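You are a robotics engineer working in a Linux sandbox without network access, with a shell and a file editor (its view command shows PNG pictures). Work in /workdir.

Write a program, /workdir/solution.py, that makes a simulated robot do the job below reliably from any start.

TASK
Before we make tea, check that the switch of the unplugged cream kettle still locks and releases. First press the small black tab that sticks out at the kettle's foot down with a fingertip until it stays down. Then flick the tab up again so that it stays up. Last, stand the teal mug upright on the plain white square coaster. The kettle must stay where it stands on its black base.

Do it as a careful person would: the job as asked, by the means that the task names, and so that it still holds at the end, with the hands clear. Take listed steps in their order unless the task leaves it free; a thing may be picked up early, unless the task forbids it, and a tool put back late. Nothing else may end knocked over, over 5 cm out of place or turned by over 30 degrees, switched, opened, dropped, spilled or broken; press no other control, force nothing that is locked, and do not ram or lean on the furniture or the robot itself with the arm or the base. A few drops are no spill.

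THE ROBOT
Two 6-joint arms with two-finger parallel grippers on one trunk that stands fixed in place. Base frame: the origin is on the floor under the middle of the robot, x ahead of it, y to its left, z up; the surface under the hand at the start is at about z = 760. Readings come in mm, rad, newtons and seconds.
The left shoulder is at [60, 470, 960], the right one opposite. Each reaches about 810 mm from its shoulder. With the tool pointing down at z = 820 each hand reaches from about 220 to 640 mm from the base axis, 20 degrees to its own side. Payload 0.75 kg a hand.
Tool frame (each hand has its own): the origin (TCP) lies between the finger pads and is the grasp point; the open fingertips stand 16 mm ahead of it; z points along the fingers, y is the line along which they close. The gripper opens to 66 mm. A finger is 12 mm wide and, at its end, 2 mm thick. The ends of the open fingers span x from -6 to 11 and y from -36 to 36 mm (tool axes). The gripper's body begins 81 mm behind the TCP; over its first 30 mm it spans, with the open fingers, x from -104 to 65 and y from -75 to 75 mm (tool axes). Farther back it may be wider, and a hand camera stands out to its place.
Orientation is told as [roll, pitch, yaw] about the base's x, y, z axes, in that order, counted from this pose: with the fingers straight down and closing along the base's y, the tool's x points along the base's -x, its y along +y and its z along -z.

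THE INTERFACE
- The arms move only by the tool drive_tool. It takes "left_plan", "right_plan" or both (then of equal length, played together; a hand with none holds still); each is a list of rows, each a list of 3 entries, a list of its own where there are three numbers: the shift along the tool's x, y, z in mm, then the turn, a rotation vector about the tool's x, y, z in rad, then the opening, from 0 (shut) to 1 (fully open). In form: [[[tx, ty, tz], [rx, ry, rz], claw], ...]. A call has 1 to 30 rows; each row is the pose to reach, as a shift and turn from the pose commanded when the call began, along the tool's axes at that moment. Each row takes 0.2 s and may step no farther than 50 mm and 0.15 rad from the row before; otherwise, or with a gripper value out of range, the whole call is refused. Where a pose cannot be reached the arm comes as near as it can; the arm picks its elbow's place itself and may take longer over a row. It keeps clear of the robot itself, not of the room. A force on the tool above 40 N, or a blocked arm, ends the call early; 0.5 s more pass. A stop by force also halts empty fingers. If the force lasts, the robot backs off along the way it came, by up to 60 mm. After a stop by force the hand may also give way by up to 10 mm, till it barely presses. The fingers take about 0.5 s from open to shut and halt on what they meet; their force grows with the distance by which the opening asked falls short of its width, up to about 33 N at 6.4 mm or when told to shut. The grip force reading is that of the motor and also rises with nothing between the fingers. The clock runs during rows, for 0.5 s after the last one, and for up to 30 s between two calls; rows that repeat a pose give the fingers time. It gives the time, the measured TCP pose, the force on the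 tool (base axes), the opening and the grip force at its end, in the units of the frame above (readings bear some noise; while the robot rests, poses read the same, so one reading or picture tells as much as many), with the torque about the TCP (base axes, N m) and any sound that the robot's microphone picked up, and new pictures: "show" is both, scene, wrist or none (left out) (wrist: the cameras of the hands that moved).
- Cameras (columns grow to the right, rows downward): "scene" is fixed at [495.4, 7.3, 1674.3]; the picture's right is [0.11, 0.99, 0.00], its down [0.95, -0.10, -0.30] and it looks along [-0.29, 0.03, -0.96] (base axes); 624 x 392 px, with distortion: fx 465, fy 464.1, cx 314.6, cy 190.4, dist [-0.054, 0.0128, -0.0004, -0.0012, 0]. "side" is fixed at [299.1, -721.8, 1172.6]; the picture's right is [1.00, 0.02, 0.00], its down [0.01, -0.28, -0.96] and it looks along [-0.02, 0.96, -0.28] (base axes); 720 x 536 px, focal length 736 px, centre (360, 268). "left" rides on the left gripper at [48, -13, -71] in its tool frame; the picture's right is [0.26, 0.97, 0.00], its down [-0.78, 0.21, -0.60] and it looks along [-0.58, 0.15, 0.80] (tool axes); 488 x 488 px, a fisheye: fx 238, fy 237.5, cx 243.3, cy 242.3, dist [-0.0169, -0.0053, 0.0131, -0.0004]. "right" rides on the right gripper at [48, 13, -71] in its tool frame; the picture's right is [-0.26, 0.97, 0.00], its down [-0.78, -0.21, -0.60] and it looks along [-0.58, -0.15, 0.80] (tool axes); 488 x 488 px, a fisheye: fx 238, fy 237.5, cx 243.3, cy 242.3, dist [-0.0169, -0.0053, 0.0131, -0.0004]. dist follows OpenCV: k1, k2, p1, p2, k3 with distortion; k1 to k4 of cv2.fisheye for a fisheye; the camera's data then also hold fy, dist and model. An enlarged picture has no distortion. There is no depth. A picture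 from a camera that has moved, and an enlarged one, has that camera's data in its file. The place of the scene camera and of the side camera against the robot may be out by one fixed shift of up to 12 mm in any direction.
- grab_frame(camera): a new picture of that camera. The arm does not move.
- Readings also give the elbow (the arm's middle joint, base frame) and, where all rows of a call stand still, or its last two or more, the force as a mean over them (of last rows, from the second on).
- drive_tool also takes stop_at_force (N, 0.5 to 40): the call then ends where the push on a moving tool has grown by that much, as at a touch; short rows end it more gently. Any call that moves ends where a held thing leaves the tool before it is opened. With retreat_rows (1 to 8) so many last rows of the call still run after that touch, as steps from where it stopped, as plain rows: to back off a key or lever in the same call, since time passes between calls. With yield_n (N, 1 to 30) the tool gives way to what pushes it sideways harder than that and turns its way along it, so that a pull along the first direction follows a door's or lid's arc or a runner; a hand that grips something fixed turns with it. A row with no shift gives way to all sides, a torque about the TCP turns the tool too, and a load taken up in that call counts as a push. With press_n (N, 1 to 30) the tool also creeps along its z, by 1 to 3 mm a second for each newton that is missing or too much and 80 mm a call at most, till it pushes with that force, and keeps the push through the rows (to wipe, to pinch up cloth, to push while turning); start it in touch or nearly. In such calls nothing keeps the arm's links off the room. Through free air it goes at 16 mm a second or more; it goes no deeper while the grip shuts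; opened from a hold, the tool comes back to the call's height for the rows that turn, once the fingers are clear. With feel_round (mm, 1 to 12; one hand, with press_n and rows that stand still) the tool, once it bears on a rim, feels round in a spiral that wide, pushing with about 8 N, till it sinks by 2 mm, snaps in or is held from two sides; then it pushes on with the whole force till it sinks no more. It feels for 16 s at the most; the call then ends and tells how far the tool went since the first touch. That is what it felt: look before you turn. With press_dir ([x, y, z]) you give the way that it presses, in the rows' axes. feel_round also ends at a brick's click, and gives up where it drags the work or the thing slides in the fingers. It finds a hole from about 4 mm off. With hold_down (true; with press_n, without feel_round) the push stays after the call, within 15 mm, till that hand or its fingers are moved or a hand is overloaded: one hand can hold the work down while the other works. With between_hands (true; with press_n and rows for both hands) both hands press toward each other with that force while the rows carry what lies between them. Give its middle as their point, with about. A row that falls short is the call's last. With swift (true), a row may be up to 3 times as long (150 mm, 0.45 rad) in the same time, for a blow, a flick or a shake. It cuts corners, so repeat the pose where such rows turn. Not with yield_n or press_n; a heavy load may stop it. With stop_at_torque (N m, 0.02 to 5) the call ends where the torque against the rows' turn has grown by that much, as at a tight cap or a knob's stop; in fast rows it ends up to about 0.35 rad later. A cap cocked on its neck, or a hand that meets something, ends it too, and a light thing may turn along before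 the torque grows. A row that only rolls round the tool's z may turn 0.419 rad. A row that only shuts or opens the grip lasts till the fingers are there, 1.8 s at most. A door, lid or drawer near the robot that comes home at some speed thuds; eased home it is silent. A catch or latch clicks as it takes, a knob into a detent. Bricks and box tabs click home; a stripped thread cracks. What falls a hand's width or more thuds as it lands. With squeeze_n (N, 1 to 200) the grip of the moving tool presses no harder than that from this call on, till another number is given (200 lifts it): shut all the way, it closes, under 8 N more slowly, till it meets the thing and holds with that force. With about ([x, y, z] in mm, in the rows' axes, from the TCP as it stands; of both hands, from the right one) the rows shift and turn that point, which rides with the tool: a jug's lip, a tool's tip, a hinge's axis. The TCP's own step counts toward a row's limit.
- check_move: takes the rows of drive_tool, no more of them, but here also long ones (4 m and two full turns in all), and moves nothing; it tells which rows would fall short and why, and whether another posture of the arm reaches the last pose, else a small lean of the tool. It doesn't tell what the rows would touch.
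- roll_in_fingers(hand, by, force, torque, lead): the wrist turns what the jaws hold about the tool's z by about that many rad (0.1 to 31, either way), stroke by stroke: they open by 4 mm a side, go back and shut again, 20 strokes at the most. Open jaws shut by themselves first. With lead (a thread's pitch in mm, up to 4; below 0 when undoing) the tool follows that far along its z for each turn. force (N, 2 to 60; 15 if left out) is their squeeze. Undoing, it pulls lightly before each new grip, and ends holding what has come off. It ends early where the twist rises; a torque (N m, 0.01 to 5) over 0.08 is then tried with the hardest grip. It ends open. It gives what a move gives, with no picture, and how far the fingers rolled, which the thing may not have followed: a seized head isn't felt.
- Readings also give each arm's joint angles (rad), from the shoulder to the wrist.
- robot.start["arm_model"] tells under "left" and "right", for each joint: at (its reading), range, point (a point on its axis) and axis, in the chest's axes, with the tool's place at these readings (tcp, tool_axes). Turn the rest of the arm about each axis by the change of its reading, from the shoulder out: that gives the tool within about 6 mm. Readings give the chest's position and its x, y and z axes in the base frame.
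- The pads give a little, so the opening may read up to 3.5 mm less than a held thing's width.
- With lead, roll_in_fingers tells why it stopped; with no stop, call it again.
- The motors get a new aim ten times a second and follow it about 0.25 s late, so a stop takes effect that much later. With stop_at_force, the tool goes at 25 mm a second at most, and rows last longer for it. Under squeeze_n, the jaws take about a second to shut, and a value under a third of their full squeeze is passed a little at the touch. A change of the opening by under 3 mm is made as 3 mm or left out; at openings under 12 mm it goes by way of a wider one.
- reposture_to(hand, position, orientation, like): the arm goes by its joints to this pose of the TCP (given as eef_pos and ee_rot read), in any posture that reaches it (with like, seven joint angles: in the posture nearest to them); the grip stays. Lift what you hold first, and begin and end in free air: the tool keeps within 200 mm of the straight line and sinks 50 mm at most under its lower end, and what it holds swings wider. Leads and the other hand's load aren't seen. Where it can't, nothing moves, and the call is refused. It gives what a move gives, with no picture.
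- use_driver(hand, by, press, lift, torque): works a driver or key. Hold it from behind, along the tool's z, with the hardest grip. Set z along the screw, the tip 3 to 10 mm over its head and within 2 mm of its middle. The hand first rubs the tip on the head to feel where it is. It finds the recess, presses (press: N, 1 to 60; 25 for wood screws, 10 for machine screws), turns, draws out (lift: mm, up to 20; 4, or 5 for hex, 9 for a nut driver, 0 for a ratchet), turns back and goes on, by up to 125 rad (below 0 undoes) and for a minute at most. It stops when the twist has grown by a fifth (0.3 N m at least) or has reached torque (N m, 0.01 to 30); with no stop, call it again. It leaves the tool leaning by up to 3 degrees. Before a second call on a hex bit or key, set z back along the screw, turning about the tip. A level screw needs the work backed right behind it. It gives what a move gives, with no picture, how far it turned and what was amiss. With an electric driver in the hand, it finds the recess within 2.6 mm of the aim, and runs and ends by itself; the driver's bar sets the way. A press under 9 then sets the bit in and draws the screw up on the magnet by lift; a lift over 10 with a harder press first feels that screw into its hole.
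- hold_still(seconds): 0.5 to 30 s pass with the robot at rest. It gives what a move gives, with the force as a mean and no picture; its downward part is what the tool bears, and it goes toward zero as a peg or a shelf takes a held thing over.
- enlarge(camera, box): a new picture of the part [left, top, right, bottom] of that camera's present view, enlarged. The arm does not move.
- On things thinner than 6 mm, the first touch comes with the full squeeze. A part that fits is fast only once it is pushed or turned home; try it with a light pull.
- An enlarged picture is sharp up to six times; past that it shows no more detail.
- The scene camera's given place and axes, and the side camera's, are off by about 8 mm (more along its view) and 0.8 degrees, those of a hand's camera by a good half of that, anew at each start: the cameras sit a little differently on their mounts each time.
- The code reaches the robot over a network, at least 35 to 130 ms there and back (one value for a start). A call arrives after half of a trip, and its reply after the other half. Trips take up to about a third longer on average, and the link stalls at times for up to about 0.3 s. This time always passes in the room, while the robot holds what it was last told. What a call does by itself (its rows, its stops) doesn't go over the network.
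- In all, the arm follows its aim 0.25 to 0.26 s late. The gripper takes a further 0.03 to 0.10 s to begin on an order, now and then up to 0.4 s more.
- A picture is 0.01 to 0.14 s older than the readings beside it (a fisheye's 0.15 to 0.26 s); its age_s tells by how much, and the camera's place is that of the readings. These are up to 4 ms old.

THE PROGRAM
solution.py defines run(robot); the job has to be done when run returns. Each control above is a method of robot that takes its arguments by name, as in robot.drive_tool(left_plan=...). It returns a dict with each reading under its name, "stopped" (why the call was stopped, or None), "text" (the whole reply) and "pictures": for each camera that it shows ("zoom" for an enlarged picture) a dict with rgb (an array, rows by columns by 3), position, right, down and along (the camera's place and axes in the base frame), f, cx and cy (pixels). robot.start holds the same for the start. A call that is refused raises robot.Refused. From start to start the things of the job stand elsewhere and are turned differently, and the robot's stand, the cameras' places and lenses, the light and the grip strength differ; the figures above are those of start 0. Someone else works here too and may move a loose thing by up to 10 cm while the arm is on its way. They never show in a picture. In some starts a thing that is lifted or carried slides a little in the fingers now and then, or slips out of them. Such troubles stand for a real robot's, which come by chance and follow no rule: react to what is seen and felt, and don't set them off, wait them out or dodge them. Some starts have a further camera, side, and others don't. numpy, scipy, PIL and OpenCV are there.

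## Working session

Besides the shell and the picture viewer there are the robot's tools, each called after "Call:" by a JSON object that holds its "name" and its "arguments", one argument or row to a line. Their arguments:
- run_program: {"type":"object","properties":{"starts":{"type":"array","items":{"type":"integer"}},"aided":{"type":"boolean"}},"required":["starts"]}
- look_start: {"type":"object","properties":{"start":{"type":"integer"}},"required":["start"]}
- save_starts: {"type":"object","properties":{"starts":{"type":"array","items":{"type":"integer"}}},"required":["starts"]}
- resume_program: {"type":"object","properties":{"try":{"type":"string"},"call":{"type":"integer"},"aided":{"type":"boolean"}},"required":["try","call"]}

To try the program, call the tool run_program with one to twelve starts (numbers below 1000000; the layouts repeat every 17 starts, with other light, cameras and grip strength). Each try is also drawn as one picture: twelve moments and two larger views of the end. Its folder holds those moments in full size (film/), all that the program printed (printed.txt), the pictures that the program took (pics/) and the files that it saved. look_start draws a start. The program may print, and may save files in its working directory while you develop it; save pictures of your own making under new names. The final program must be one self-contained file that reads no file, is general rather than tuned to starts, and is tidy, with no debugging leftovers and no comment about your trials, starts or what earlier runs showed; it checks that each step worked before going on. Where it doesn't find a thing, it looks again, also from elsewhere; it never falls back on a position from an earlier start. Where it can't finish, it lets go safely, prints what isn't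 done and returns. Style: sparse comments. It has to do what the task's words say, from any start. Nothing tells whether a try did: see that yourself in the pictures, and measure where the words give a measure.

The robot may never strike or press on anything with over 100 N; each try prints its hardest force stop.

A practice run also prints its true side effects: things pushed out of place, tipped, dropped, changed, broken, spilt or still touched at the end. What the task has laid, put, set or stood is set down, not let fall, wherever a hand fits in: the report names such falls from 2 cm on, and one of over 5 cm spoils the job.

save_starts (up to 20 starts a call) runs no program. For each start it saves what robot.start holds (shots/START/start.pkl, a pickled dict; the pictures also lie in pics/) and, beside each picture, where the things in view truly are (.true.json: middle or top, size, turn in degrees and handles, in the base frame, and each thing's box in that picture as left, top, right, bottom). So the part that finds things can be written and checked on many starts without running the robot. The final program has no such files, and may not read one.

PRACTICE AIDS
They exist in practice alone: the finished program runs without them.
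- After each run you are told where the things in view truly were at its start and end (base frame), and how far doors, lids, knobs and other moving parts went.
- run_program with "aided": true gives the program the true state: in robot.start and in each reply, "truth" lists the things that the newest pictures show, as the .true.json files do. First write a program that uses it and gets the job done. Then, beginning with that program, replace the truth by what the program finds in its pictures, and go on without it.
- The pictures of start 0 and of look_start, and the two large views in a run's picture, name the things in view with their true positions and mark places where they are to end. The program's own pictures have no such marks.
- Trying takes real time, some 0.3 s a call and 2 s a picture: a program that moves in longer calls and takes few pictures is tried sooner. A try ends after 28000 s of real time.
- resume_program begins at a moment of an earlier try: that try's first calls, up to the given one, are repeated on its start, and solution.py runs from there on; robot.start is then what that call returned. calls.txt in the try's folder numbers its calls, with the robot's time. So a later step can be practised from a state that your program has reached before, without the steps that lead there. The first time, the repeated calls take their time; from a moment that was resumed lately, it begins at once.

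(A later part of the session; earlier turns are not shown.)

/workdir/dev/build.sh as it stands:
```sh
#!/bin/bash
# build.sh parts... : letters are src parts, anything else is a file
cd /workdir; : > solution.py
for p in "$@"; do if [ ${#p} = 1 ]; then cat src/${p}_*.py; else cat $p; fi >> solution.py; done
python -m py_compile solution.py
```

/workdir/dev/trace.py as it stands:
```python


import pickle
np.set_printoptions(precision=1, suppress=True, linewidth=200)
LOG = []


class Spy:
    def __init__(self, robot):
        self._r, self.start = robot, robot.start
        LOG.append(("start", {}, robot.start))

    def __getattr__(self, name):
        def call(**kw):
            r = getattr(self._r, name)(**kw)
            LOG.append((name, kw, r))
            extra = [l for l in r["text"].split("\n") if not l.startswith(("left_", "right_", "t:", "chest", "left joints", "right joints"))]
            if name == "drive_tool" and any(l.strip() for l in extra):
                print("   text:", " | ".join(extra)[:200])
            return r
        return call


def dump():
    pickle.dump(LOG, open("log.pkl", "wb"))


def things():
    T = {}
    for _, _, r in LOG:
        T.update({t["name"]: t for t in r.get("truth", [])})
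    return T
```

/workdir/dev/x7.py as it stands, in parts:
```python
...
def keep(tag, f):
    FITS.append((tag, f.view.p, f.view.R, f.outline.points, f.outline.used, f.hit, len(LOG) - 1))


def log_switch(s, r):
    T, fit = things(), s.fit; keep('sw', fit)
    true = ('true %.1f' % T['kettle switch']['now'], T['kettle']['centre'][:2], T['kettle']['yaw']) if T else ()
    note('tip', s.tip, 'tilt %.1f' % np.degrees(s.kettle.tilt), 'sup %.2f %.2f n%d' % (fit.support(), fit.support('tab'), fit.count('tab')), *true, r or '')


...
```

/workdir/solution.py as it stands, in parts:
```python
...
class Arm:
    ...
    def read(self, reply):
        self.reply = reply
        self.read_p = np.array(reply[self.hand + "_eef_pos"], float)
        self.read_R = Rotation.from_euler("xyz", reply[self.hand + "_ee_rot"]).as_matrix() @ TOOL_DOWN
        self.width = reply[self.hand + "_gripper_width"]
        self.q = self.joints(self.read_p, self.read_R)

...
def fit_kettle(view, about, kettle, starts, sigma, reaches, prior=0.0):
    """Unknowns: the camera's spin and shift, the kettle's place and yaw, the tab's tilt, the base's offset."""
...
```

Call:
{"name": "run_program", "arguments": {
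  "starts": [208,209,210,211,212,213,214,215,216,217,219,220],
  "aided": false
}}

```text
start 208: the program ran to its end; ended at 138 s after 94 calls; force stops 0; side effects: none; picture: runs/017_start208/film.png
truly, at the start (base frame, mm): kettle switch middle [397.0, 169.0, 798.0], turned to 0.0 degrees (shut 0.0, open 14.0); mug middle [415.0, -125.0, 807.0], turned 41.0 degrees; blank coaster middle [268.0, -67.0, 762.0], turned 89.0 degrees; kettle lid middle [354.0, 270.0, 975.0], turned to -0.0 degrees (shut 0.0, open 82.0); kettle middle [381.0, 267.0, 874.0], turned -5.0 degrees; kettle base middle [350.0, 270.0, 771.0], turned -5.0 degrees; gift tag middle [530.0, 100.0, 761.0], turned -86.0 degrees; kettle plug middle [390.0, 470.0, 774.0], turned -90.0 degrees; gift tag middle [530.0, 30.0, 761.0], turned -88.0 degrees; gift tag middle [645.0, 100.0, 761.0], turned -85.0 degrees; seal press lever middle [637.0, 530.0, 912.0], turned to -0.0 degrees (shut 0.0, open 38.0)
truly, at the end (base frame, mm): kettle switch middle [397.0, 169.0, 798.0], turned to 0.0 degrees (shut 0.0, open 14.0); mug middle [279.0, -50.0, 811.0], turned 59.0 degrees; blank coaster middle [268.0, -67.0, 762.0], turned 89.0 degrees; kettle lid middle [354.0, 270.0, 975.0], turned to -0.0 degrees (shut 0.0, open 82.0); kettle middle [381.0, 267.0, 874.0], turned -5.0 degrees; seal press lever middle [637.0, 530.0, 912.0], turned to -0.0 degrees (shut 0.0, open 38.0); kettle base middle [350.0, 270.0, 771.0], turned -5.0 degrees; tape dispenser middle [520.0, -380.0, 796.0], turned -90.0 degrees; foil press power switch middle [605.0, -413.0, 796.0], slid to 0.0 (shut 0.0, open 12.0); hole punch lever middle [638.0, 680.0, 883.0], turned to -0.0 degrees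 (shut 0.0, open 32.0)
truly, parts that move: kettle switch turns from 0 (shut) to 14 (open) degrees: 0 at the start, 0 to 14 on the way, 0 at the end; kettle lid turns from 0 (shut) to 82 (open) degrees: -0 at the start, -0 to -0 on the way, -0 at the end; seal press lever turns from 0 (shut) to 38 (open) degrees: -0 at the start, -0 to -0 on the way, -0 at the end; hole punch lever turns from 0 (shut) to 32 (open) degrees: -0 at the start, -0 to -0 on the way, -0 at the end; foil press power switch slides from 0 (shut) to 12 (open) mm: 0 at the start, 0 to 0 on the way, 0 at the end; embosser plate slides from 0 (shut) to 185 (open) mm: 0 at the start, 0 to 0 on the way, 0 at the end; embosser crank turns from 0 (shut) to 800 (open) degrees: 0 at the start, 0 to 0 on the way, 0 at the end; embosser roller turns from 0 (shut) to 360 (open) degrees: 0 at the start, 0 to 0 on the way, 0 at the end
done

start 209: the program ran to its end; ended at 145 s after 99 calls; force stops 0; side effects: none; picture: runs/017_start209/film.png
truly, at the start (base frame, mm): kettle switch middle [447.0, 119.0, 798.0], turned to 0.0 degrees (shut 0.0, open 14.0); mug middle [534.0, -156.0, 807.0], turned -130.0 degrees; blank coaster middle [426.0, -13.0, 762.0], turned 94.0 degrees; kettle lid middle [403.0, 220.0, 975.0], turned to -0.0 degrees (shut 0.0, open 82.0); kettle middle [431.0, 217.0, 874.0], turned -5.0 degrees; kettle base middle [400.0, 220.0, 771.0], turned -5.0 degrees; gift tag middle [580.0, -20.0, 761.0], turned -88.0 degrees; gift tag middle [580.0, 50.0, 761.0], turned -86.0 degrees; kettle cord middle [394.0, 373.0, 769.0]; tape dispenser middle [570.0, -430.0, 796.0], turned -90.0 degrees
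truly, at the end (base frame, mm): kettle switch middle [447.0, 119.0, 798.0], turned to 0.0 degrees (shut 0.0, open 14.0); mug middle [418.0, -24.0, 811.0], turned -128.0 degrees; blank coaster middle [426.0, -13.0, 762.0], turned 94.0 degrees; kettle lid middle [403.0, 220.0, 975.0], turned to -0.0 degrees (shut 0.0, open 82.0); kettle plug middle [440.0, 420.0, 774.0], turned -90.0 degrees; kettle cord middle [394.0, 373.0, 769.0]; kettle middle [431.0, 217.0, 874.0], turned -5.0 degrees; tape dispenser middle [570.0, -430.0, 796.0], turned -90.0 degrees; seal press lever middle [687.0, 480.0, 912.0], turned to -0.0 degrees (shut 0.0, open 38.0); kettle base middle [400.0, 220.0, 771.0], turned -5.0 degrees; foil press power switch middle [655.0, -463.0, 796.0], slid to 0.0 (shut 0.0, open 12.0)
truly, parts that move: kettle switch turns from 0 (shut) to 14 (open) degrees: 0 at the start, 0 to 14 on the way, 0 at the end; kettle lid turns from 0 (shut) to 82 (open) degrees: -0 at the start, -0 to -0 on the way, -0 at the end; seal press lever turns from 0 (shut) to 38 (open) degrees: -0 at the start, -0 to -0 on the way, -0 at the end; foil press power switch slides from 0 (shut) to 12 (open) mm: 0 at the start, 0 to 0 on the way, 0 at the end; embosser plate slides from 0 (shut) to 185 (open) mm: 0 at the start, 0 to 0 on the way, 0 at the end; embosser roller turns from 0 (shut) to 360 (open) degrees: 0 at the start, 0 to 0 on the way, 0 at the end; embosser crank turns from 0 (shut) to 800 (open) degrees: 0 at the start, 0 to 0 on the way, 0 at the end
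done

start 210: the program ran to its end; ended at 244 s after 192 calls; force stops 0; side effects: none; picture: runs/017_start210/film.png
truly, at the start (base frame, mm): kettle switch middle [397.0, 169.0, 798.0], turned to 0.0 degrees (shut 0.0, open 14.0); mug middle [406.0, 58.0, 807.0], turned -1.0 degrees; blank coaster middle [256.0, 40.0, 762.0], turned 72.0 degrees; kettle lid middle [354.0, 270.0, 975.0], turned to -0.0 degrees (shut 0.0, open 82.0); kettle middle [381.0, 267.0, 874.0], turned -5.0 degrees; gift tag middle [530.0, 30.0, 761.0], turned -88.0 degrees; gift tag middle [530.0, 100.0, 761.0], turned -86.0 degrees; kettle base middle [350.0, 270.0, 771.0], turned -5.0 degrees; embosser plate middle [655.0, -170.0, 796.0], slid to 0.0 (shut 0.0, open 185.0); kettle cord middle [345.0, 423.0, 769.0]; kettle plug middle [390.0, 470.0, 774.0], turned -90.0 degrees; tape dispenser middle [520.0, -380.0, 796.0], turned -90.0 degrees; gift tag middle [645.0, 100.0, 761.0], turned -85.0 degrees
truly, at the end (base frame, mm): kettle switch middle [397.0, 169.0, 798.0], turned to 0.0 degrees (shut 0.0, open 14.0); mug middle [278.0, 50.0, 811.0], turned 14.0 degrees; blank coaster middle [258.0, 42.0, 762.0], turned 72.0 degrees; kettle lid middle [354.0, 270.0, 975.0], turned to -0.0 degrees (shut 0.0, open 82.0); kettle middle [381.0, 267.0, 874.0], turned -5.0 degrees; kettle plug middle [390.0, 470.0, 774.0], turned -90.0 degrees; kettle cord middle [345.0, 423.0, 769.0]; seal press lever middle [637.0, 530.0, 912.0], turned to -0.0 degrees (shut 0.0, open 38.0); tape dispenser middle [520.0, -380.0, 796.0], turned -90.0 degrees; kettle base middle [350.0, 270.0, 771.0], turned -5.0 degrees; hole punch lever middle [638.0, 680.0, 883.0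], turned to -0.0 degrees (shut 0.0, open 32.0)
truly, parts that move: kettle switch turns from 0 (shut) to 14 (open) degrees: 0 at the start, 0 to 14 on the way, 0 at the end; kettle lid turns from 0 (shut) to 82 (open) degrees: -0 at the start, -0 to -0 on the way, -0 at the end; embosser plate slides from 0 (shut) to 185 (open) mm: 0 at the start, 0 to 0 on the way, 0 at the end; seal press lever turns from 0 (shut) to 38 (open) degrees: -0 at the start, -0 to -0 on the way, -0 at the end; hole punch lever turns from 0 (shut) to 32 (open) degrees: -0 at the start, -0 to -0 on the way, -0 at the end; foil press power switch slides from 0 (shut) to 12 (open) mm: 0 at the start, 0 to 0 on the way, 0 at the end; embosser roller turns from 0 (shut) to 360 (open) degrees: 0 at the start, 0 to 0 on the way, 0 at the end
done

start 211: the program ran to its end; ended at 185 s after 132 calls; force stops 0; side effects: none; picture: runs/017_start211/film.png
truly, at the start (base frame, mm): kettle switch middle [447.0, 119.0, 798.0], turned to 0.0 degrees (shut 0.0, open 14.0); mug middle [390.0, -164.0, 807.0], turned -13.0 degrees; blank coaster middle [460.0, 37.0, 762.0], turned -8.0 degrees; kettle lid middle [403.0, 220.0, 975.0], turned to -0.0 degrees (shut 0.0, open 82.0); kettle middle [431.0, 217.0, 874.0], turned -5.0 degrees; kettle base middle [400.0, 220.0, 771.0], turned -5.0 degrees; kettle cord middle [394.0, 373.0, 769.0]; gift tag middle [580.0, 50.0, 761.0], turned -86.0 degrees; kettle plug middle [440.0, 420.0, 774.0], turned -90.0 degrees; gift tag middle [580.0, -20.0, 761.0], turned -88.0 degrees
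truly, at the end (base frame, mm): kettle switch middle [447.0, 119.0, 798.0], turned to 0.0 degrees (shut 0.0, open 14.0); mug middle [480.0, 41.0, 811.0], turned 10.0 degrees; blank coaster middle [461.0, 38.0, 762.0], turned -8.0 degrees; kettle lid middle [403.0, 220.0, 975.0], turned to -0.0 degrees (shut 0.0, open 82.0); kettle plug middle [440.0, 420.0, 774.0], turned -90.0 degrees; kettle cord middle [394.0, 373.0, 769.0]; kettle middle [431.0, 217.0, 874.0], turned -5.0 degrees; tape dispenser middle [570.0, -430.0, 796.0], turned -90.0 degrees; seal press lever middle [687.0, 480.0, 912.0], turned to -0.0 degrees (shut 0.0, open 38.0); kettle base middle [400.0, 220.0, 771.0], turned -5.0 degrees
truly, parts that move: kettle switch turns from 0 (shut) to 14 (open) degrees: 0 at the start, 0 to 14 on the way, 0 at the end; kettle lid turns from 0 (shut) to 82 (open) degrees: -0 at the start, -0 to -0 on the way, -0 at the end; seal press lever turns from 0 (shut) to 38 (open) degrees: -0 at the start, -0 to -0 on the way, -0 at the end; embosser plate slides from 0 (shut) to 185 (open) mm: 0 at the start, 0 to 0 on the way, 0 at the end; embosser roller turns from 0 (shut) to 360 (open) degrees: 0 at the start, 0 to 0 on the way, 0 at the end
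the hand's camera does not make out the mug
the right arm does not reach [435.  38. 870.]
done

start 212: the program ran to its end; ended at 177 s after 127 calls; force stops 0; side effects: none; picture: runs/017_start212/film.png
truly, at the start (base frame, mm): kettle switch middle [397.0, 69.0, 798.0], turned to 0.0 degrees (shut 0.0, open 14.0); mug middle [377.0, -71.0, 807.0], turned -48.0 degrees; blank coaster middle [255.0, -12.0, 762.0], turned 6.0 degrees; kettle lid middle [353.0, 170.0, 975.0], turned to -0.0 degrees (shut 0.0, open 82.0); kettle middle [381.0, 167.0, 874.0], turned -5.0 degrees; kettle base middle [350.0, 170.0, 771.0], turned -5.0 degrees; gift tag middle [530.0, -70.0, 761.0], turned -88.0 degrees; kettle cord middle [344.0, 323.0, 769.0]; gift tag middle [530.0, 0.0, 761.0], turned -86.0 degrees; kettle plug middle [390.0, 370.0, 774.0], turned -90.0 degrees; embosser plate middle [655.0, -270.0, 796.0], slid to 0.0 (shut 0.0, open 185.0)
truly, at the end (base frame, mm): kettle switch middle [397.0, 69.0, 798.0], turned to 0.0 degrees (shut 0.0, open 14.0); mug middle [271.0, -21.0, 811.0], turned -37.0 degrees; blank coaster middle [256.0, -12.0, 762.0], turned 6.0 degrees; kettle lid middle [354.0, 170.0, 975.0], turned to -0.0 degrees (shut 0.0, open 82.0); seal press lever middle [637.0, 430.0, 912.0], turned to -0.0 degrees (shut 0.0, open 38.0); kettle cord middle [344.0, 323.0, 769.0]; tape dispenser middle [520.0, -480.0, 796.0], turned -90.0 degrees; kettle middle [381.0, 167.0, 874.0], turned -5.0 degrees; hole punch lever middle [637.0, 580.0, 883.0], turned to -0.0 degrees (shut 0.0, open 32.0); kettle base middle [350.0, 170.0, 771.0], turned -5.0 degrees; seal press ram middle [665.0, 430.0, 797.0], slid to -0.0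 (shut 0.0, open 16.0)
truly, parts that move: kettle switch turns from 0 (shut) to 14 (open) degrees: 0 at the start, 0 to 14 on the way, 0 at the end; kettle lid turns from 0 (shut) to 82 (open) degrees: -0 at the start, -0 to -0 on the way, -0 at the end; embosser plate slides from 0 (shut) to 185 (open) mm: 0 at the start, 0 to 0 on the way, 0 at the end; seal press lever turns from 0 (shut) to 38 (open) degrees: -0 at the start, -0 to -0 on the way, -0 at the end; hole punch lever turns from 0 (shut) to 32 (open) degrees: -0 at the start, -0 to -0 on the way, -0 at the end; seal press ram slides from 0 (shut) to 16 (open) mm: -0 at the start, -0 to -0 on the way, -0 at the end; foil press power switch slides from 0 (shut) to 12 (open) mm: 0 at the start, 0 to 0 on the way, 0 at the end; embosser roller turns from 0 (shut) to 360 (open) degrees: 0 at the start, 0 to 0 on the way, 0 at the end
done

start 213: the program ran to its end; ended at 139 s after 93 calls; force stops 0; side effects: none; picture: runs/017_start213/film.png
truly, at the start (base frame, mm): kettle switch middle [397.0, 119.0, 798.0], turned to 0.0 degrees (shut 0.0, open 14.0); mug middle [448.0, -189.0, 807.0], turned -143.0 degrees; blank coaster middle [404.0, 12.0, 762.0], turned 98.0 degrees; kettle lid middle [353.0, 220.0, 975.0], turned to -0.0 degrees (shut 0.0, open 82.0); kettle middle [381.0, 217.0, 874.0], turned -5.0 degrees; kettle base middle [350.0, 220.0, 771.0], turned -5.0 degrees; kettle cord middle [344.0, 373.0, 769.0]; gift tag middle [530.0, 50.0, 761.0], turned -86.0 degrees; kettle plug middle [390.0, 420.0, 774.0], turned -90.0 degrees; gift tag middle [530.0, -20.0, 761.0], turned -88.0 degrees
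truly, at the end (base frame, mm): kettle switch middle [397.0, 119.0, 798.0], turned to 0.0 degrees (shut 0.0, open 14.0); mug middle [394.0, 0.0, 811.0], turned -127.0 degrees; blank coaster middle [405.0, 13.0, 762.0], turned 98.0 degrees; kettle lid middle [354.0, 220.0, 975.0], turned to -0.0 degrees (shut 0.0, open 82.0); kettle plug middle [390.0, 420.0, 774.0], turned -90.0 degrees; kettle cord middle [344.0, 373.0, 769.0]; kettle middle [381.0, 217.0, 874.0], turned -5.0 degrees; seal press lever middle [637.0, 480.0, 912.0], turned to -0.0 degrees (shut 0.0, open 38.0); tape dispenser middle [520.0, -430.0, 796.0], turned -90.0 degrees; kettle base middle [350.0, 220.0, 771.0], turned -5.0 degrees; foil press power switch middle [605.0, -463.0, 796.0], slid to 0.0 (shut 0.0, open 12.0); hole punch lever middle [637.0, 630.0, 883.0], turned to -0.0 degrees (shut 0.0, open 32.0)
truly, parts that move: kettle switch turns from 0 (shut) to 14 (open) degrees: 0 at the start, 0 to 14 on the way, 0 at the end; kettle lid turns from 0 (shut) to 82 (open) degrees: -0 at the start, -0 to -0 on the way, -0 at the end; hole punch lever turns from 0 (shut) to 32 (open) degrees: -0 at the start, -0 to -0 on the way, -0 at the end; seal press lever turns from 0 (shut) to 38 (open) degrees: -0 at the start, -0 to -0 on the way, -0 at the end; foil press power switch slides from 0 (shut) to 12 (open) mm: 0 at the start, 0 to 0 on the way, 0 at the end; embosser plate slides from 0 (shut) to 185 (open) mm: 0 at the start, 0 to 0 on the way, 0 at the end; embosser roller turns from 0 (shut) to 360 (open) degrees: 0 at the start, 0 to 0 on the way, 0 at the end
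done

start 214: the program ran to its end; ended at 129 s after 87 calls; force stops 0; side effects: none; picture: runs/017_start214/film.png
truly, at the start (base frame, mm): kettle switch middle [397.0, 119.0, 798.0], turned to 0.0 degrees (shut 0.0, open 14.0); mug middle [360.0, -147.0, 807.0], turned -166.0 degrees; blank coaster middle [288.0, -38.0, 762.0], turned -169.0 degrees; kettle lid middle [353.0, 220.0, 975.0], turned to -0.0 degrees (shut 0.0, open 82.0); kettle middle [381.0, 217.0, 874.0], turned -5.0 degrees; gift tag middle [530.0, -20.0, 761.0], turned -88.0 degrees; kettle base middle [350.0, 220.0, 771.0], turned -5.0 degrees; gift tag middle [530.0, 50.0, 761.0], turned -86.0 degrees; embosser plate middle [655.0, -220.0, 796.0], slid to 0.0 (shut 0.0, open 185.0); tape dispenser middle [520.0, -430.0, 796.0], turned -90.0 degrees; kettle cord middle [344.0, 373.0, 769.0]
truly, at the end (base frame, mm): kettle switch middle [397.0, 119.0, 798.0], turned to 0.0 degrees (shut 0.0, open 14.0); mug middle [273.0, -43.0, 811.0], turned -155.0 degrees; blank coaster middle [288.0, -38.0, 762.0], turned -169.0 degrees; kettle lid middle [354.0, 220.0, 975.0], turned to -0.0 degrees (shut 0.0, open 82.0); kettle plug middle [390.0, 420.0, 774.0], turned -90.0 degrees; kettle cord middle [344.0, 373.0, 769.0]; kettle middle [381.0, 217.0, 874.0], turned -5.0 degrees; seal press lever middle [637.0, 480.0, 912.0], turned to -0.0 degrees (shut 0.0, open 38.0); tape dispenser middle [520.0, -430.0, 796.0], turned -90.0 degrees; kettle base middle [350.0, 220.0, 771.0], turned -5.0 degrees; foil press power switch middle [605.0, -463.0, 796.0], slid to 0.0 (shut 0.0, open 12.0); hole punch lever middle [637.0, 630.0, 883.0], turned to -0.0 degrees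 (shut 0.0, open 32.0)
truly, parts that move: kettle switch turns from 0 (shut) to 14 (open) degrees: 0 at the start, 0 to 14 on the way, 0 at the end; kettle lid turns from 0 (shut) to 82 (open) degrees: -0 at the start, -0 to -0 on the way, -0 at the end; embosser plate slides from 0 (shut) to 185 (open) mm: 0 at the start, 0 to 0 on the way, 0 at the end; seal press lever turns from 0 (shut) to 38 (open) degrees: -0 at the start, -0 to -0 on the way, -0 at the end; hole punch lever turns from 0 (shut) to 32 (open) degrees: -0 at the start, -0 to -0 on the way, -0 at the end; seal press ram slides from 0 (shut) to 16 (open) mm: -0 at the start, -0 to -0 on the way, -0 at the end; foil press power switch slides from 0 (shut) to 12 (open) mm: 0 at the start, 0 to 0 on the way, 0 at the end; embosser roller turns from 0 (shut) to 360 (open) degrees: 0 at the start, 0 to 0 on the way, 0 at the end
done

start 215: the program ran to its end; ended at 136 s after 87 calls; force stops 0; side effects: none; picture: runs/017_start215/film.png
truly, at the start (base frame, mm): kettle switch middle [447.0, 119.0, 798.0], turned to 0.0 degrees (shut 0.0, open 14.0); mug middle [403.0, -165.0, 807.0], turned -91.0 degrees; blank coaster middle [409.0, -23.0, 762.0], turned -85.0 degrees; kettle lid middle [404.0, 220.0, 975.0], turned to -0.0 degrees (shut 0.0, open 82.0); kettle middle [431.0, 217.0, 874.0], turned -5.0 degrees; kettle base middle [400.0, 220.0, 771.0], turned -5.0 degrees; kettle cord middle [395.0, 373.0, 769.0]; kettle plug middle [440.0, 420.0, 774.0], turned -90.0 degrees; gift tag middle [580.0, 50.0, 761.0], turned -86.0 degrees
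truly, at the end (base frame, mm): kettle switch middle [447.0, 119.0, 798.0], turned to 0.0 degrees (shut 0.0, open 14.0); mug middle [412.0, -38.0, 811.0], turned -83.0 degrees; blank coaster middle [410.0, -23.0, 762.0], turned -85.0 degrees; kettle lid middle [404.0, 220.0, 975.0], turned to -0.0 degrees (shut 0.0, open 82.0); kettle plug middle [440.0, 420.0, 774.0], turned -90.0 degrees; kettle cord middle [395.0, 373.0, 769.0]; kettle middle [431.0, 217.0, 874.0], turned -5.0 degrees; tape dispenser middle [570.0, -430.0, 796.0], turned -90.0 degrees; seal press lever middle [687.0, 480.0, 912.0], turned to -0.0 degrees (shut 0.0, open 38.0); kettle base middle [400.0, 220.0, 771.0], turned -5.0 degrees; foil press power switch middle [655.0, -463.0, 796.0], slid to 0.0 (shut 0.0, open 12.0)
truly, parts that move: kettle switch turns from 0 (shut) to 14 (open) degrees: 0 at the start, 0 to 14 on the way, 0 at the end; kettle lid turns from 0 (shut) to 82 (open) degrees: -0 at the start, -0 to -0 on the way, -0 at the end; seal press lever turns from 0 (shut) to 38 (open) degrees: -0 at the start, -0 to -0 on the way, -0 at the end; foil press power switch slides from 0 (shut) to 12 (open) mm: 0 at the start, 0 to 0 on the way, 0 at the end; embosser plate slides from 0 (shut) to 185 (open) mm: 0 at the start, 0 to 0 on the way, 0 at the end; embosser roller turns from 0 (shut) to 360 (open) degrees: 0 at the start, 0 to 0 on the way, 0 at the end
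done

start 216: the program ran to its end; ended at 140 s after 91 calls; force stops 0; side effects: none; picture: runs/017_start216/film.png
truly, at the start (base frame, mm): kettle switch middle [447.0, 119.0, 798.0], turned to 0.0 degrees (shut 0.0, open 14.0); mug middle [366.0, -178.0, 807.0], turned -113.0 degrees; blank coaster middle [392.0, -11.0, 762.0], turned -164.0 degrees; kettle lid middle [404.0, 220.0, 975.0], turned to -0.0 degrees (shut 0.0, open 82.0); kettle middle [431.0, 217.0, 874.0], turned -5.0 degrees; kettle base middle [400.0, 220.0, 771.0], turned -5.0 degrees; kettle cord middle [395.0, 373.0, 769.0]; gift tag middle [580.0, 50.0, 761.0], turned -86.0 degrees; kettle plug middle [440.0, 420.0, 774.0], turned -90.0 degrees; gift tag middle [580.0, -20.0, 761.0], turned -88.0 degrees
truly, at the end (base frame, mm): kettle switch middle [447.0, 119.0, 798.0], turned to 0.0 degrees (shut 0.0, open 14.0); mug middle [388.0, -25.0, 811.0], turned -103.0 degrees; blank coaster middle [392.0, -11.0, 762.0], turned -164.0 degrees; kettle lid middle [404.0, 220.0, 975.0], turned to -0.0 degrees (shut 0.0, open 82.0); kettle plug middle [440.0, 420.0, 774.0], turned -90.0 degrees; kettle cord middle [395.0, 373.0, 769.0]; kettle middle [431.0, 217.0, 874.0], turned -5.0 degrees; tape dispenser middle [570.0, -430.0, 796.0], turned -90.0 degrees; seal press lever middle [687.0, 480.0, 912.0], turned to -0.0 degrees (shut 0.0, open 38.0); kettle base middle [400.0, 220.0, 771.0], turned -5.0 degrees
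truly, parts that move: kettle switch turns from 0 (shut) to 14 (open) degrees: 0 at the start, 0 to 14 on the way, 0 at the end; kettle lid turns from 0 (shut) to 82 (open) degrees: -0 at the start, -0 to -0 on the way, -0 at the end; seal press lever turns from 0 (shut) to 38 (open) degrees: -0 at the start, -0 to -0 on the way, -0 at the end; embosser plate slides from 0 (shut) to 185 (open) mm: 0 at the start, 0 to 0 on the way, 0 at the end; seal press ram slides from 0 (shut) to 16 (open) mm: -0 at the start, -0 to -0 on the way, -0 at the end
done

start 217: the program ran to its end; ended at 169 s after 129 calls; force stops 0; side effects: none; picture: runs/017_start217/film.png
truly, at the start (base frame, mm): kettle switch middle [447.0, 69.0, 798.0], turned to 0.0 degrees (shut 0.0, open 14.0); mug middle [457.0, -92.0, 807.0], turned -104.0 degrees; blank coaster middle [331.0, -184.0, 762.0], turned -51.0 degrees; kettle lid middle [403.0, 170.0, 975.0], turned to -0.0 degrees (shut 0.0, open 82.0); kettle middle [431.0, 167.0, 874.0], turned -5.0 degrees; kettle base middle [400.0, 170.0, 771.0], turned -5.0 degrees; kettle cord middle [394.0, 323.0, 769.0]; gift tag middle [580.0, 0.0, 761.0], turned -86.0 degrees; gift tag middle [580.0, -70.0, 761.0], turned -88.0 degrees; kettle plug middle [440.0, 370.0, 774.0], turned -90.0 degrees
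truly, at the end (base frame, mm): kettle switch middle [448.0, 70.0, 798.0], turned to 0.0 degrees (shut 0.0, open 14.0); mug middle [330.0, -201.0, 811.0], turned -107.0 degrees; blank coaster middle [331.0, -184.0, 762.0], turned -51.0 degrees; kettle lid middle [404.0, 171.0, 975.0], turned to -0.0 degrees (shut 0.0, open 82.0); kettle plug middle [440.0, 370.0, 774.0], turned -90.0 degrees; kettle cord middle [394.0, 323.0, 769.0]; kettle middle [432.0, 168.0, 874.0], turned -5.0 degrees; tape dispenser middle [570.0, -480.0, 796.0], turned -90.0 degrees; seal press lever middle [687.0, 430.0, 912.0], turned to -0.0 degrees (shut 0.0, open 38.0); kettle base middle [400.0, 170.0, 771.0], turned -5.0 degrees; hole punch lever middle [687.0, 580.0, 883.0], turned to -0.0 degrees (shut 0.0, open 32.0); foil press power switch middle [655.0, -513.0, 796.0], slid to 0.0 (shut 0.0, open 12.0)
truly, parts that move: kettle switch turns from 0 (shut) to 14 (open) degrees: 0 at the start, 0 to 14 on the way, 0 at the end; kettle lid turns from 0 (shut) to 82 (open) degrees: -0 at the start, -0 to -0 on the way, -0 at the end; seal press lever turns from 0 (shut) to 38 (open) degrees: -0 at the start, -0 to -0 on the way, -0 at the end; hole punch lever turns from 0 (shut) to 32 (open) degrees: -0 at the start, -0 to -0 on the way, -0 at the end; embosser plate slides from 0 (shut) to 185 (open) mm: 0 at the start, 0 to 0 on the way, 0 at the end; embosser roller turns from 0 (shut) to 360 (open) degrees: 0 at the start, 0 to 0 on the way, 0 at the end; foil press power switch slides from 0 (shut) to 12 (open) mm: 0 at the start, 0 to 0 on the way, 0 at the end; embosser crank turns from 0 (shut) to 800 (open) degrees: 0 at the start, 0 to 0 on the way, 0 at the end
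done

start 219: the program ran to its end; ended at 211 s after 150 calls; force stops 0; side effects: none; picture: runs/017_start219/film.png
truly, at the start (base frame, mm): kettle switch middle [397.0, 169.0, 798.0], turned to 0.0 degrees (shut 0.0, open 14.0); mug middle [477.0, -94.0, 807.0], turned 162.0 degrees; blank coaster middle [270.0, -14.0, 762.0], turned 151.0 degrees; kettle lid middle [353.0, 270.0, 975.0], turned to -0.0 degrees (shut 0.0, open 82.0); kettle middle [381.0, 267.0, 874.0], turned -5.0 degrees; kettle base middle [350.0, 270.0, 771.0], turned -5.0 degrees; gift tag middle [530.0, 30.0, 761.0], turned -88.0 degrees; gift tag middle [530.0, 100.0, 761.0], turned -86.0 degrees; kettle cord middle [344.0, 423.0, 769.0]; embosser plate middle [655.0, -170.0, 796.0], slid to 0.0 (shut 0.0, open 185.0); kettle plug middle [390.0, 470.0, 774.0], turned -90.0 degrees; gift tag middle [645.0, 100.0, 761.0], turned -85.0 degrees; tape dispenser middle [520.0, -380.0, 796.0], turned -90.0 degrees
truly, at the end (base frame, mm): kettle switch middle [397.0, 169.0, 798.0], turned to 0.0 degrees (shut 0.0, open 14.0); mug middle [256.0, -16.0, 811.0], turned -168.0 degrees; blank coaster middle [271.0, -14.0, 762.0], turned 151.0 degrees; kettle lid middle [353.0, 270.0, 975.0], turned to -0.0 degrees (shut 0.0, open 82.0); kettle middle [381.0, 267.0, 874.0], turned -5.0 degrees; kettle plug middle [390.0, 470.0, 774.0], turned -90.0 degrees; kettle cord middle [344.0, 423.0, 769.0]; seal press lever middle [637.0, 530.0, 912.0], turned to -0.0 degrees (shut 0.0, open 38.0); tape dispenser middle [520.0, -380.0, 796.0], turned -90.0 degrees; kettle base middle [350.0, 270.0, 771.0], turned -5.0 degrees; foil press power switch middle [605.0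, -413.0, 796.0], slid to 0.0 (shut 0.0, open 12.0); hole punch lever middle [637.0, 680.0, 883.0], turned to -0.0 degrees (shut 0.0, open 32.0)
truly, parts that move: kettle switch turns from 0 (shut) to 14 (open) degrees: 0 at the start, 0 to 14 on the way, 0 at the end; kettle lid turns from 0 (shut) to 82 (open) degrees: -0 at the start, -0 to -0 on the way, -0 at the end; embosser plate slides from 0 (shut) to 185 (open) mm: 0 at the start, 0 to 0 on the way, 0 at the end; seal press lever turns from 0 (shut) to 38 (open) degrees: -0 at the start, -0 to -0 on the way, -0 at the end; hole punch lever turns from 0 (shut) to 32 (open) degrees: -0 at the start, -0 to -0 on the way, -0 at the end; foil press power switch slides from 0 (shut) to 12 (open) mm: 0 at the start, 0 to 0 on the way, 0 at the end; embosser crank turns from 0 (shut) to 800 (open) degrees: 0 at the start, 0 to 0 on the way, 0 at the end; embosser roller turns from 0 (shut) to 360 (open) degrees: 0 at the start, 0 to 0 on the way, 0 at the end
the mug did not get to its place
the hand's camera does not make out the mug
done

start 220: the program ran to its end; ended at 137 s after 97 calls; force stops 0; side effects: none; picture: runs/017_start220/film.png
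truly, at the start (base frame, mm): kettle switch middle [397.0, 169.0, 798.0], turned to 0.0 degrees (shut 0.0, open 14.0); mug middle [350.0, -110.0, 807.0], turned -145.0 degrees; blank coaster middle [359.0, 42.0, 762.0], turned 4.0 degrees; kettle lid middle [354.0, 270.0, 975.0], turned to -0.0 degrees (shut 0.0, open 82.0); kettle middle [381.0, 267.0, 874.0], turned -5.0 degrees; kettle base middle [350.0, 270.0, 771.0], turned -5.0 degrees; kettle cord middle [345.0, 423.0, 769.0]; kettle plug middle [390.0, 470.0, 774.0], turned -90.0 degrees; gift tag middle [530.0, 30.0, 761.0], turned -88.0 degrees; gift tag middle [530.0, 100.0, 761.0], turned -86.0 degrees; seal press lever middle [637.0, 530.0, 912.0], turned to -0.0 degrees (shut 0.0, open 38.0); embosser plate middle [655.0, -170.0, 796.0], slid to 0.0 (shut 0.0, open 185.0); tape dispenser middle [520.0, -380.0, 796.0], turned -90.0 degrees; gift tag middle [645.0, 100.0, 761.0], turned -85.0 degrees; blank card middle [700.0, 215.0, 761.0], turned -89.0 degrees; blank card middle [700.0, 330.0, 761.0], turned -89.0 degrees
truly, at the end (base frame, mm): kettle switch middle [397.0, 169.0, 798.0], turned to 0.0 degrees (shut 0.0, open 14.0); mug middle [348.0, 34.0, 811.0], turned -144.0 degrees; blank coaster middle [360.0, 43.0, 762.0], turned 4.0 degrees; kettle lid middle [354.0, 270.0, 975.0], turned to -0.0 degrees (shut 0.0, open 82.0); kettle middle [381.0, 267.0, 874.0], turned -5.0 degrees; kettle plug middle [390.0, 470.0, 774.0], turned -90.0 degrees; kettle cord middle [345.0, 423.0, 769.0]; seal press lever middle [637.0, 530.0, 912.0], turned to -0.0 degrees (shut 0.0, open 38.0); tape dispenser middle [520.0, -380.0, 796.0], turned -90.0 degrees; kettle base middle [350.0, 270.0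, 771.0], turned -5.0 degrees; foil press power switch middle [605.0, -413.0, 796.0], slid to 0.0 (shut 0.0, open 12.0); hole punch lever middle [638.0, 680.0, 883.0], turned to -0.0 degrees (shut 0.0, open 32.0)
truly, parts that move: kettle switch turns from 0 (shut) to 14 (open) degrees: 0 at the start, 0 to 14 on the way, 0 at the end; kettle lid turns from 0 (shut) to 82 (open) degrees: -0 at the start, -0 to -0 on the way, -0 at the end; seal press lever turns from 0 (shut) to 38 (open) degrees: -0 at the start, -0 to -0 on the way, -0 at the end; embosser plate slides from 0 (shut) to 185 (open) mm: 0 at the start, 0 to 0 on the way, 0 at the end; hole punch lever turns from 0 (shut) to 32 (open) degrees: -0 at the start, -0 to -0 on the way, -0 at the end; foil press power switch slides from 0 (shut) to 12 (open) mm: 0 at the start, 0 to 0 on the way, 0 at the end; embosser roller turns from 0 (shut) to 360 (open) degrees: 0 at the start, 0 to 0 on the way, 0 at the end
done
```

View /workdir/runs/017_start219/film.png

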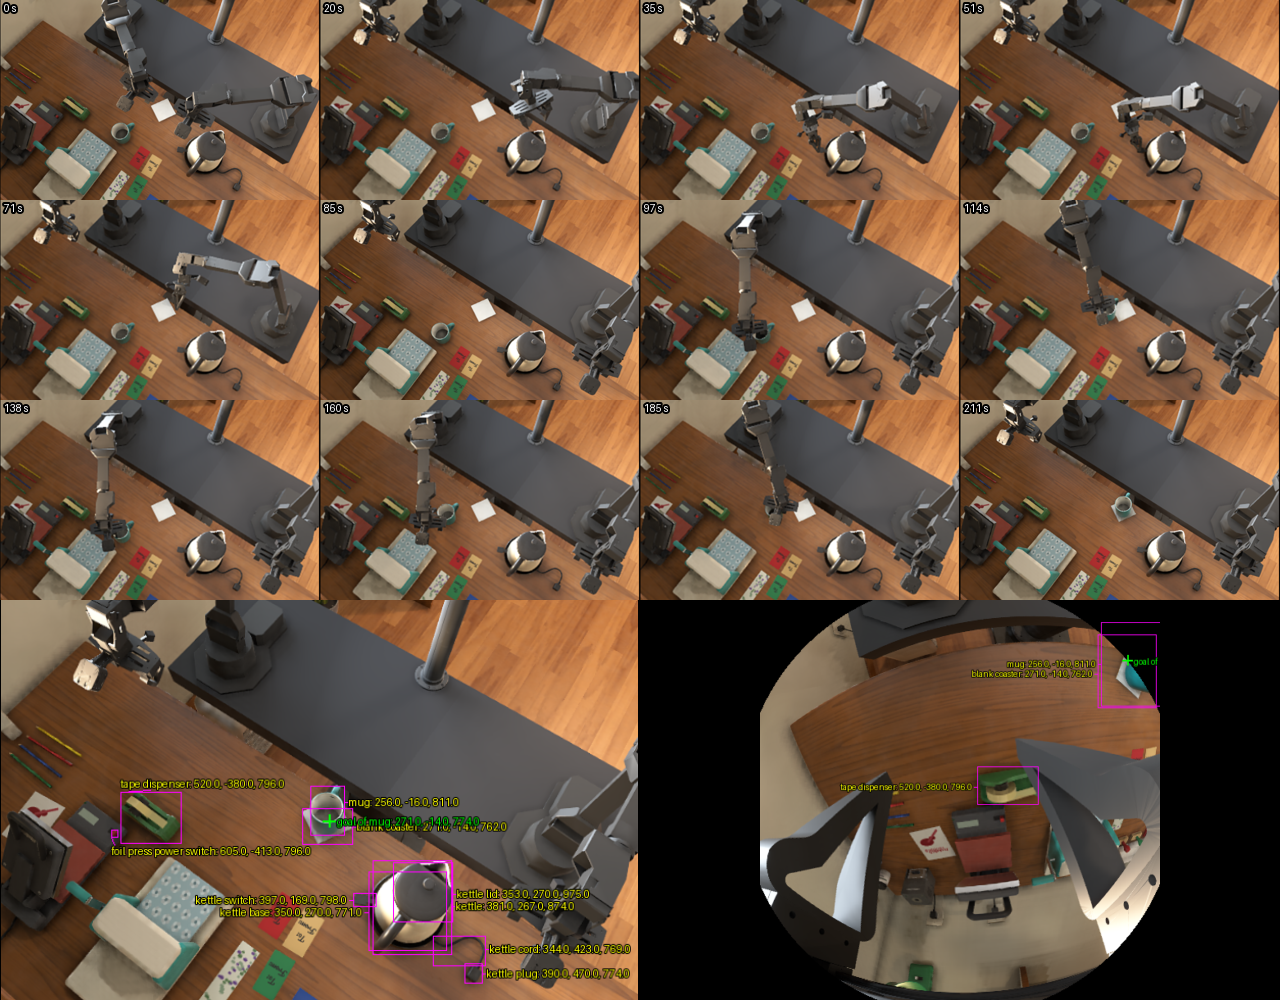

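```bash
cd /workdir && ls runs/017_start219 && ls runs/017_start219/pics | grep png | tr '\n' ' '; echo; sed -n '1,3p;62,64p' runs/017_start219/calls.txt | cut -c1-260; cat runs/017_start219/pics/$(ls runs/017_start219/pics | grep right.json | tail -1) | tr -d ' \n' | cut -c1-400
```

```text
calls.txt
film
film.png
pics
printed.txt
solution.py
000_left.png 000_right.png 000_scene.png 000_side.png 002_left.png 004_left.png 007_right.png 009_right.png 010_scene.png 015_scene.png 016_left.png 019_left.png 021_left.png 023_left.png 026_left.png 028_left.png 030_left.png 033_left.png 035_left.png 037_left.png 040_left.png 042_left.png 044_left.png 047_left.png 049_left.png 051_left.png 053_left.png 056_left.png 058_left.png 060_left.png 068_scene.png 070_right.png 073_right.png 075_right.png 077_right.png 079_right.png 083_right.png 086_right.png 088_right.png 091_right.png 093_right.png 096_right.png 098_right.png 100_right.png 103_right.png 105_right.png 107_right.png 110_right.png 112_right.png 114_right.png 124_right.png 127_scene.png 129_right.png 131_right.png 134_right.png 137_scene.png 139_right.png 141_right.png 143_right.png 146_right.png 148_right.png 151_right.png 153_right.png 156_right.png 158_right.png 160_right.png 162_right.png 165_right.png 174_right.png 
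1 1.6 s drive_tool
2 1.6 s grab_frame
3 4.5 s drive_tool
62 94.1 s grab_frame
63 95.6 s drive_tool
64 95.7 s grab_frame
{"position":[190.3,-0.1,977.6],"right":[-0.3482,0.9344,0.0762],"down":[0.7028,0.2064,0.6807],"along":[0.6203,0.2905,-0.7285],"f":238.0,"cx":243.3,"cy":242.3,"fy":237.5,"dist":[-0.0169,-0.0053,0.0131,-0.0004],"model":"fisheye","age_s":0.242}
```

```bash
cd /workdir && python - <<'E'
import cv2,numpy as np
def m(run,ids,out):
    ims=[cv2.resize(cv2.imread(f'runs/{run}/pics/{i:03d}_right.png'),(330,330),interpolation=cv2.INTER_AREA) for i in ids]
    for i,im in zip(ids,ims): cv2.putText(im,str(i),(4,16),0,.5,(0,255,255),1)
    cv2.imwrite(out,np.vstack([np.hstack(ims[k:k+4]) for k in range(0,len(ims),4)]))
m('017_start219',[91,93,96,98,100,103,158,165],'/tmp/m219.png')
E
```

```text
(no output)
```

View /tmp/m219.png

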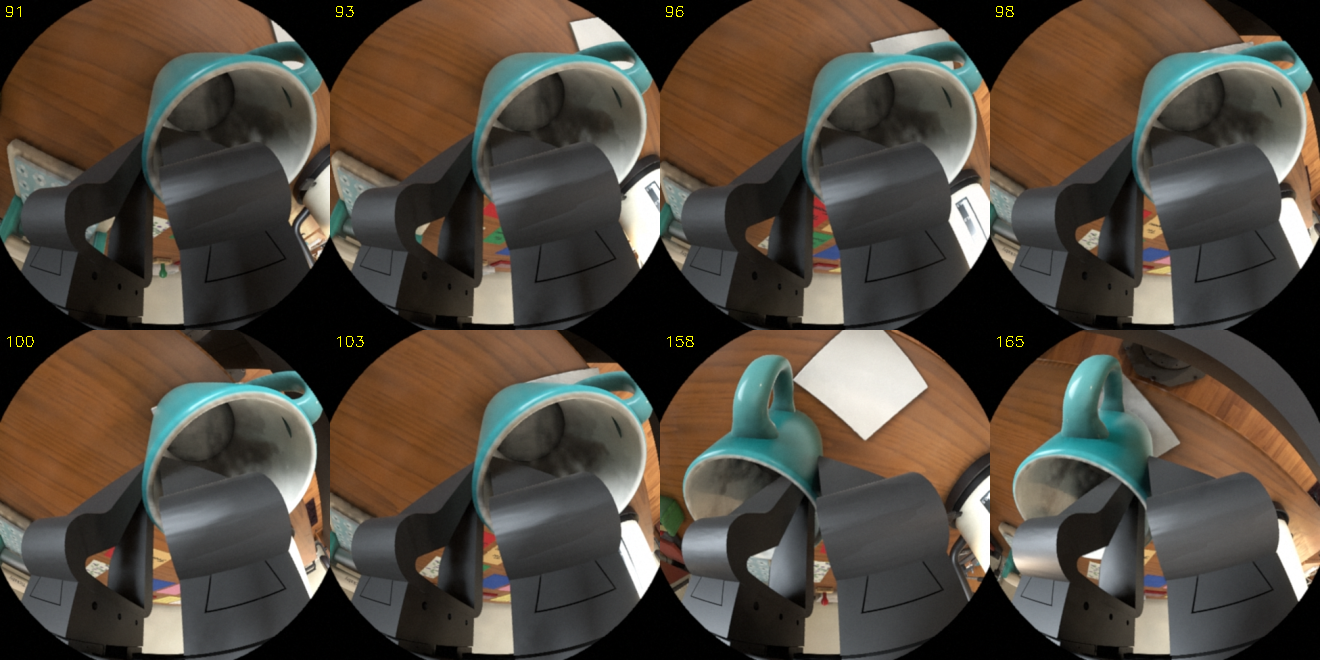

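```bash
cd /workdir && cp solution.py keep/v2.py && python - <<'E'
s=open('dev/x7.py').read()
s=s.replace("T, fit = things(), s.fit; keep('sw', fit)","T, fit = things(), LAST[0]; keep('sw', fit)")
s=s.replace("def log_switch(s, r):","LAST = [None]\nplain_fit_kettle = fit_kettle\ndef fit_kettle(*a):\n    r = plain_fit_kettle(*a); LAST[0] = r[0]\n    return r\n\n\ndef log_switch(s, r):")
open('dev/x7.py','w').write(s)
E
dev/build.sh a b c d e f g h dev/trace.py dev/x7.py
```

```text
(no output)
```

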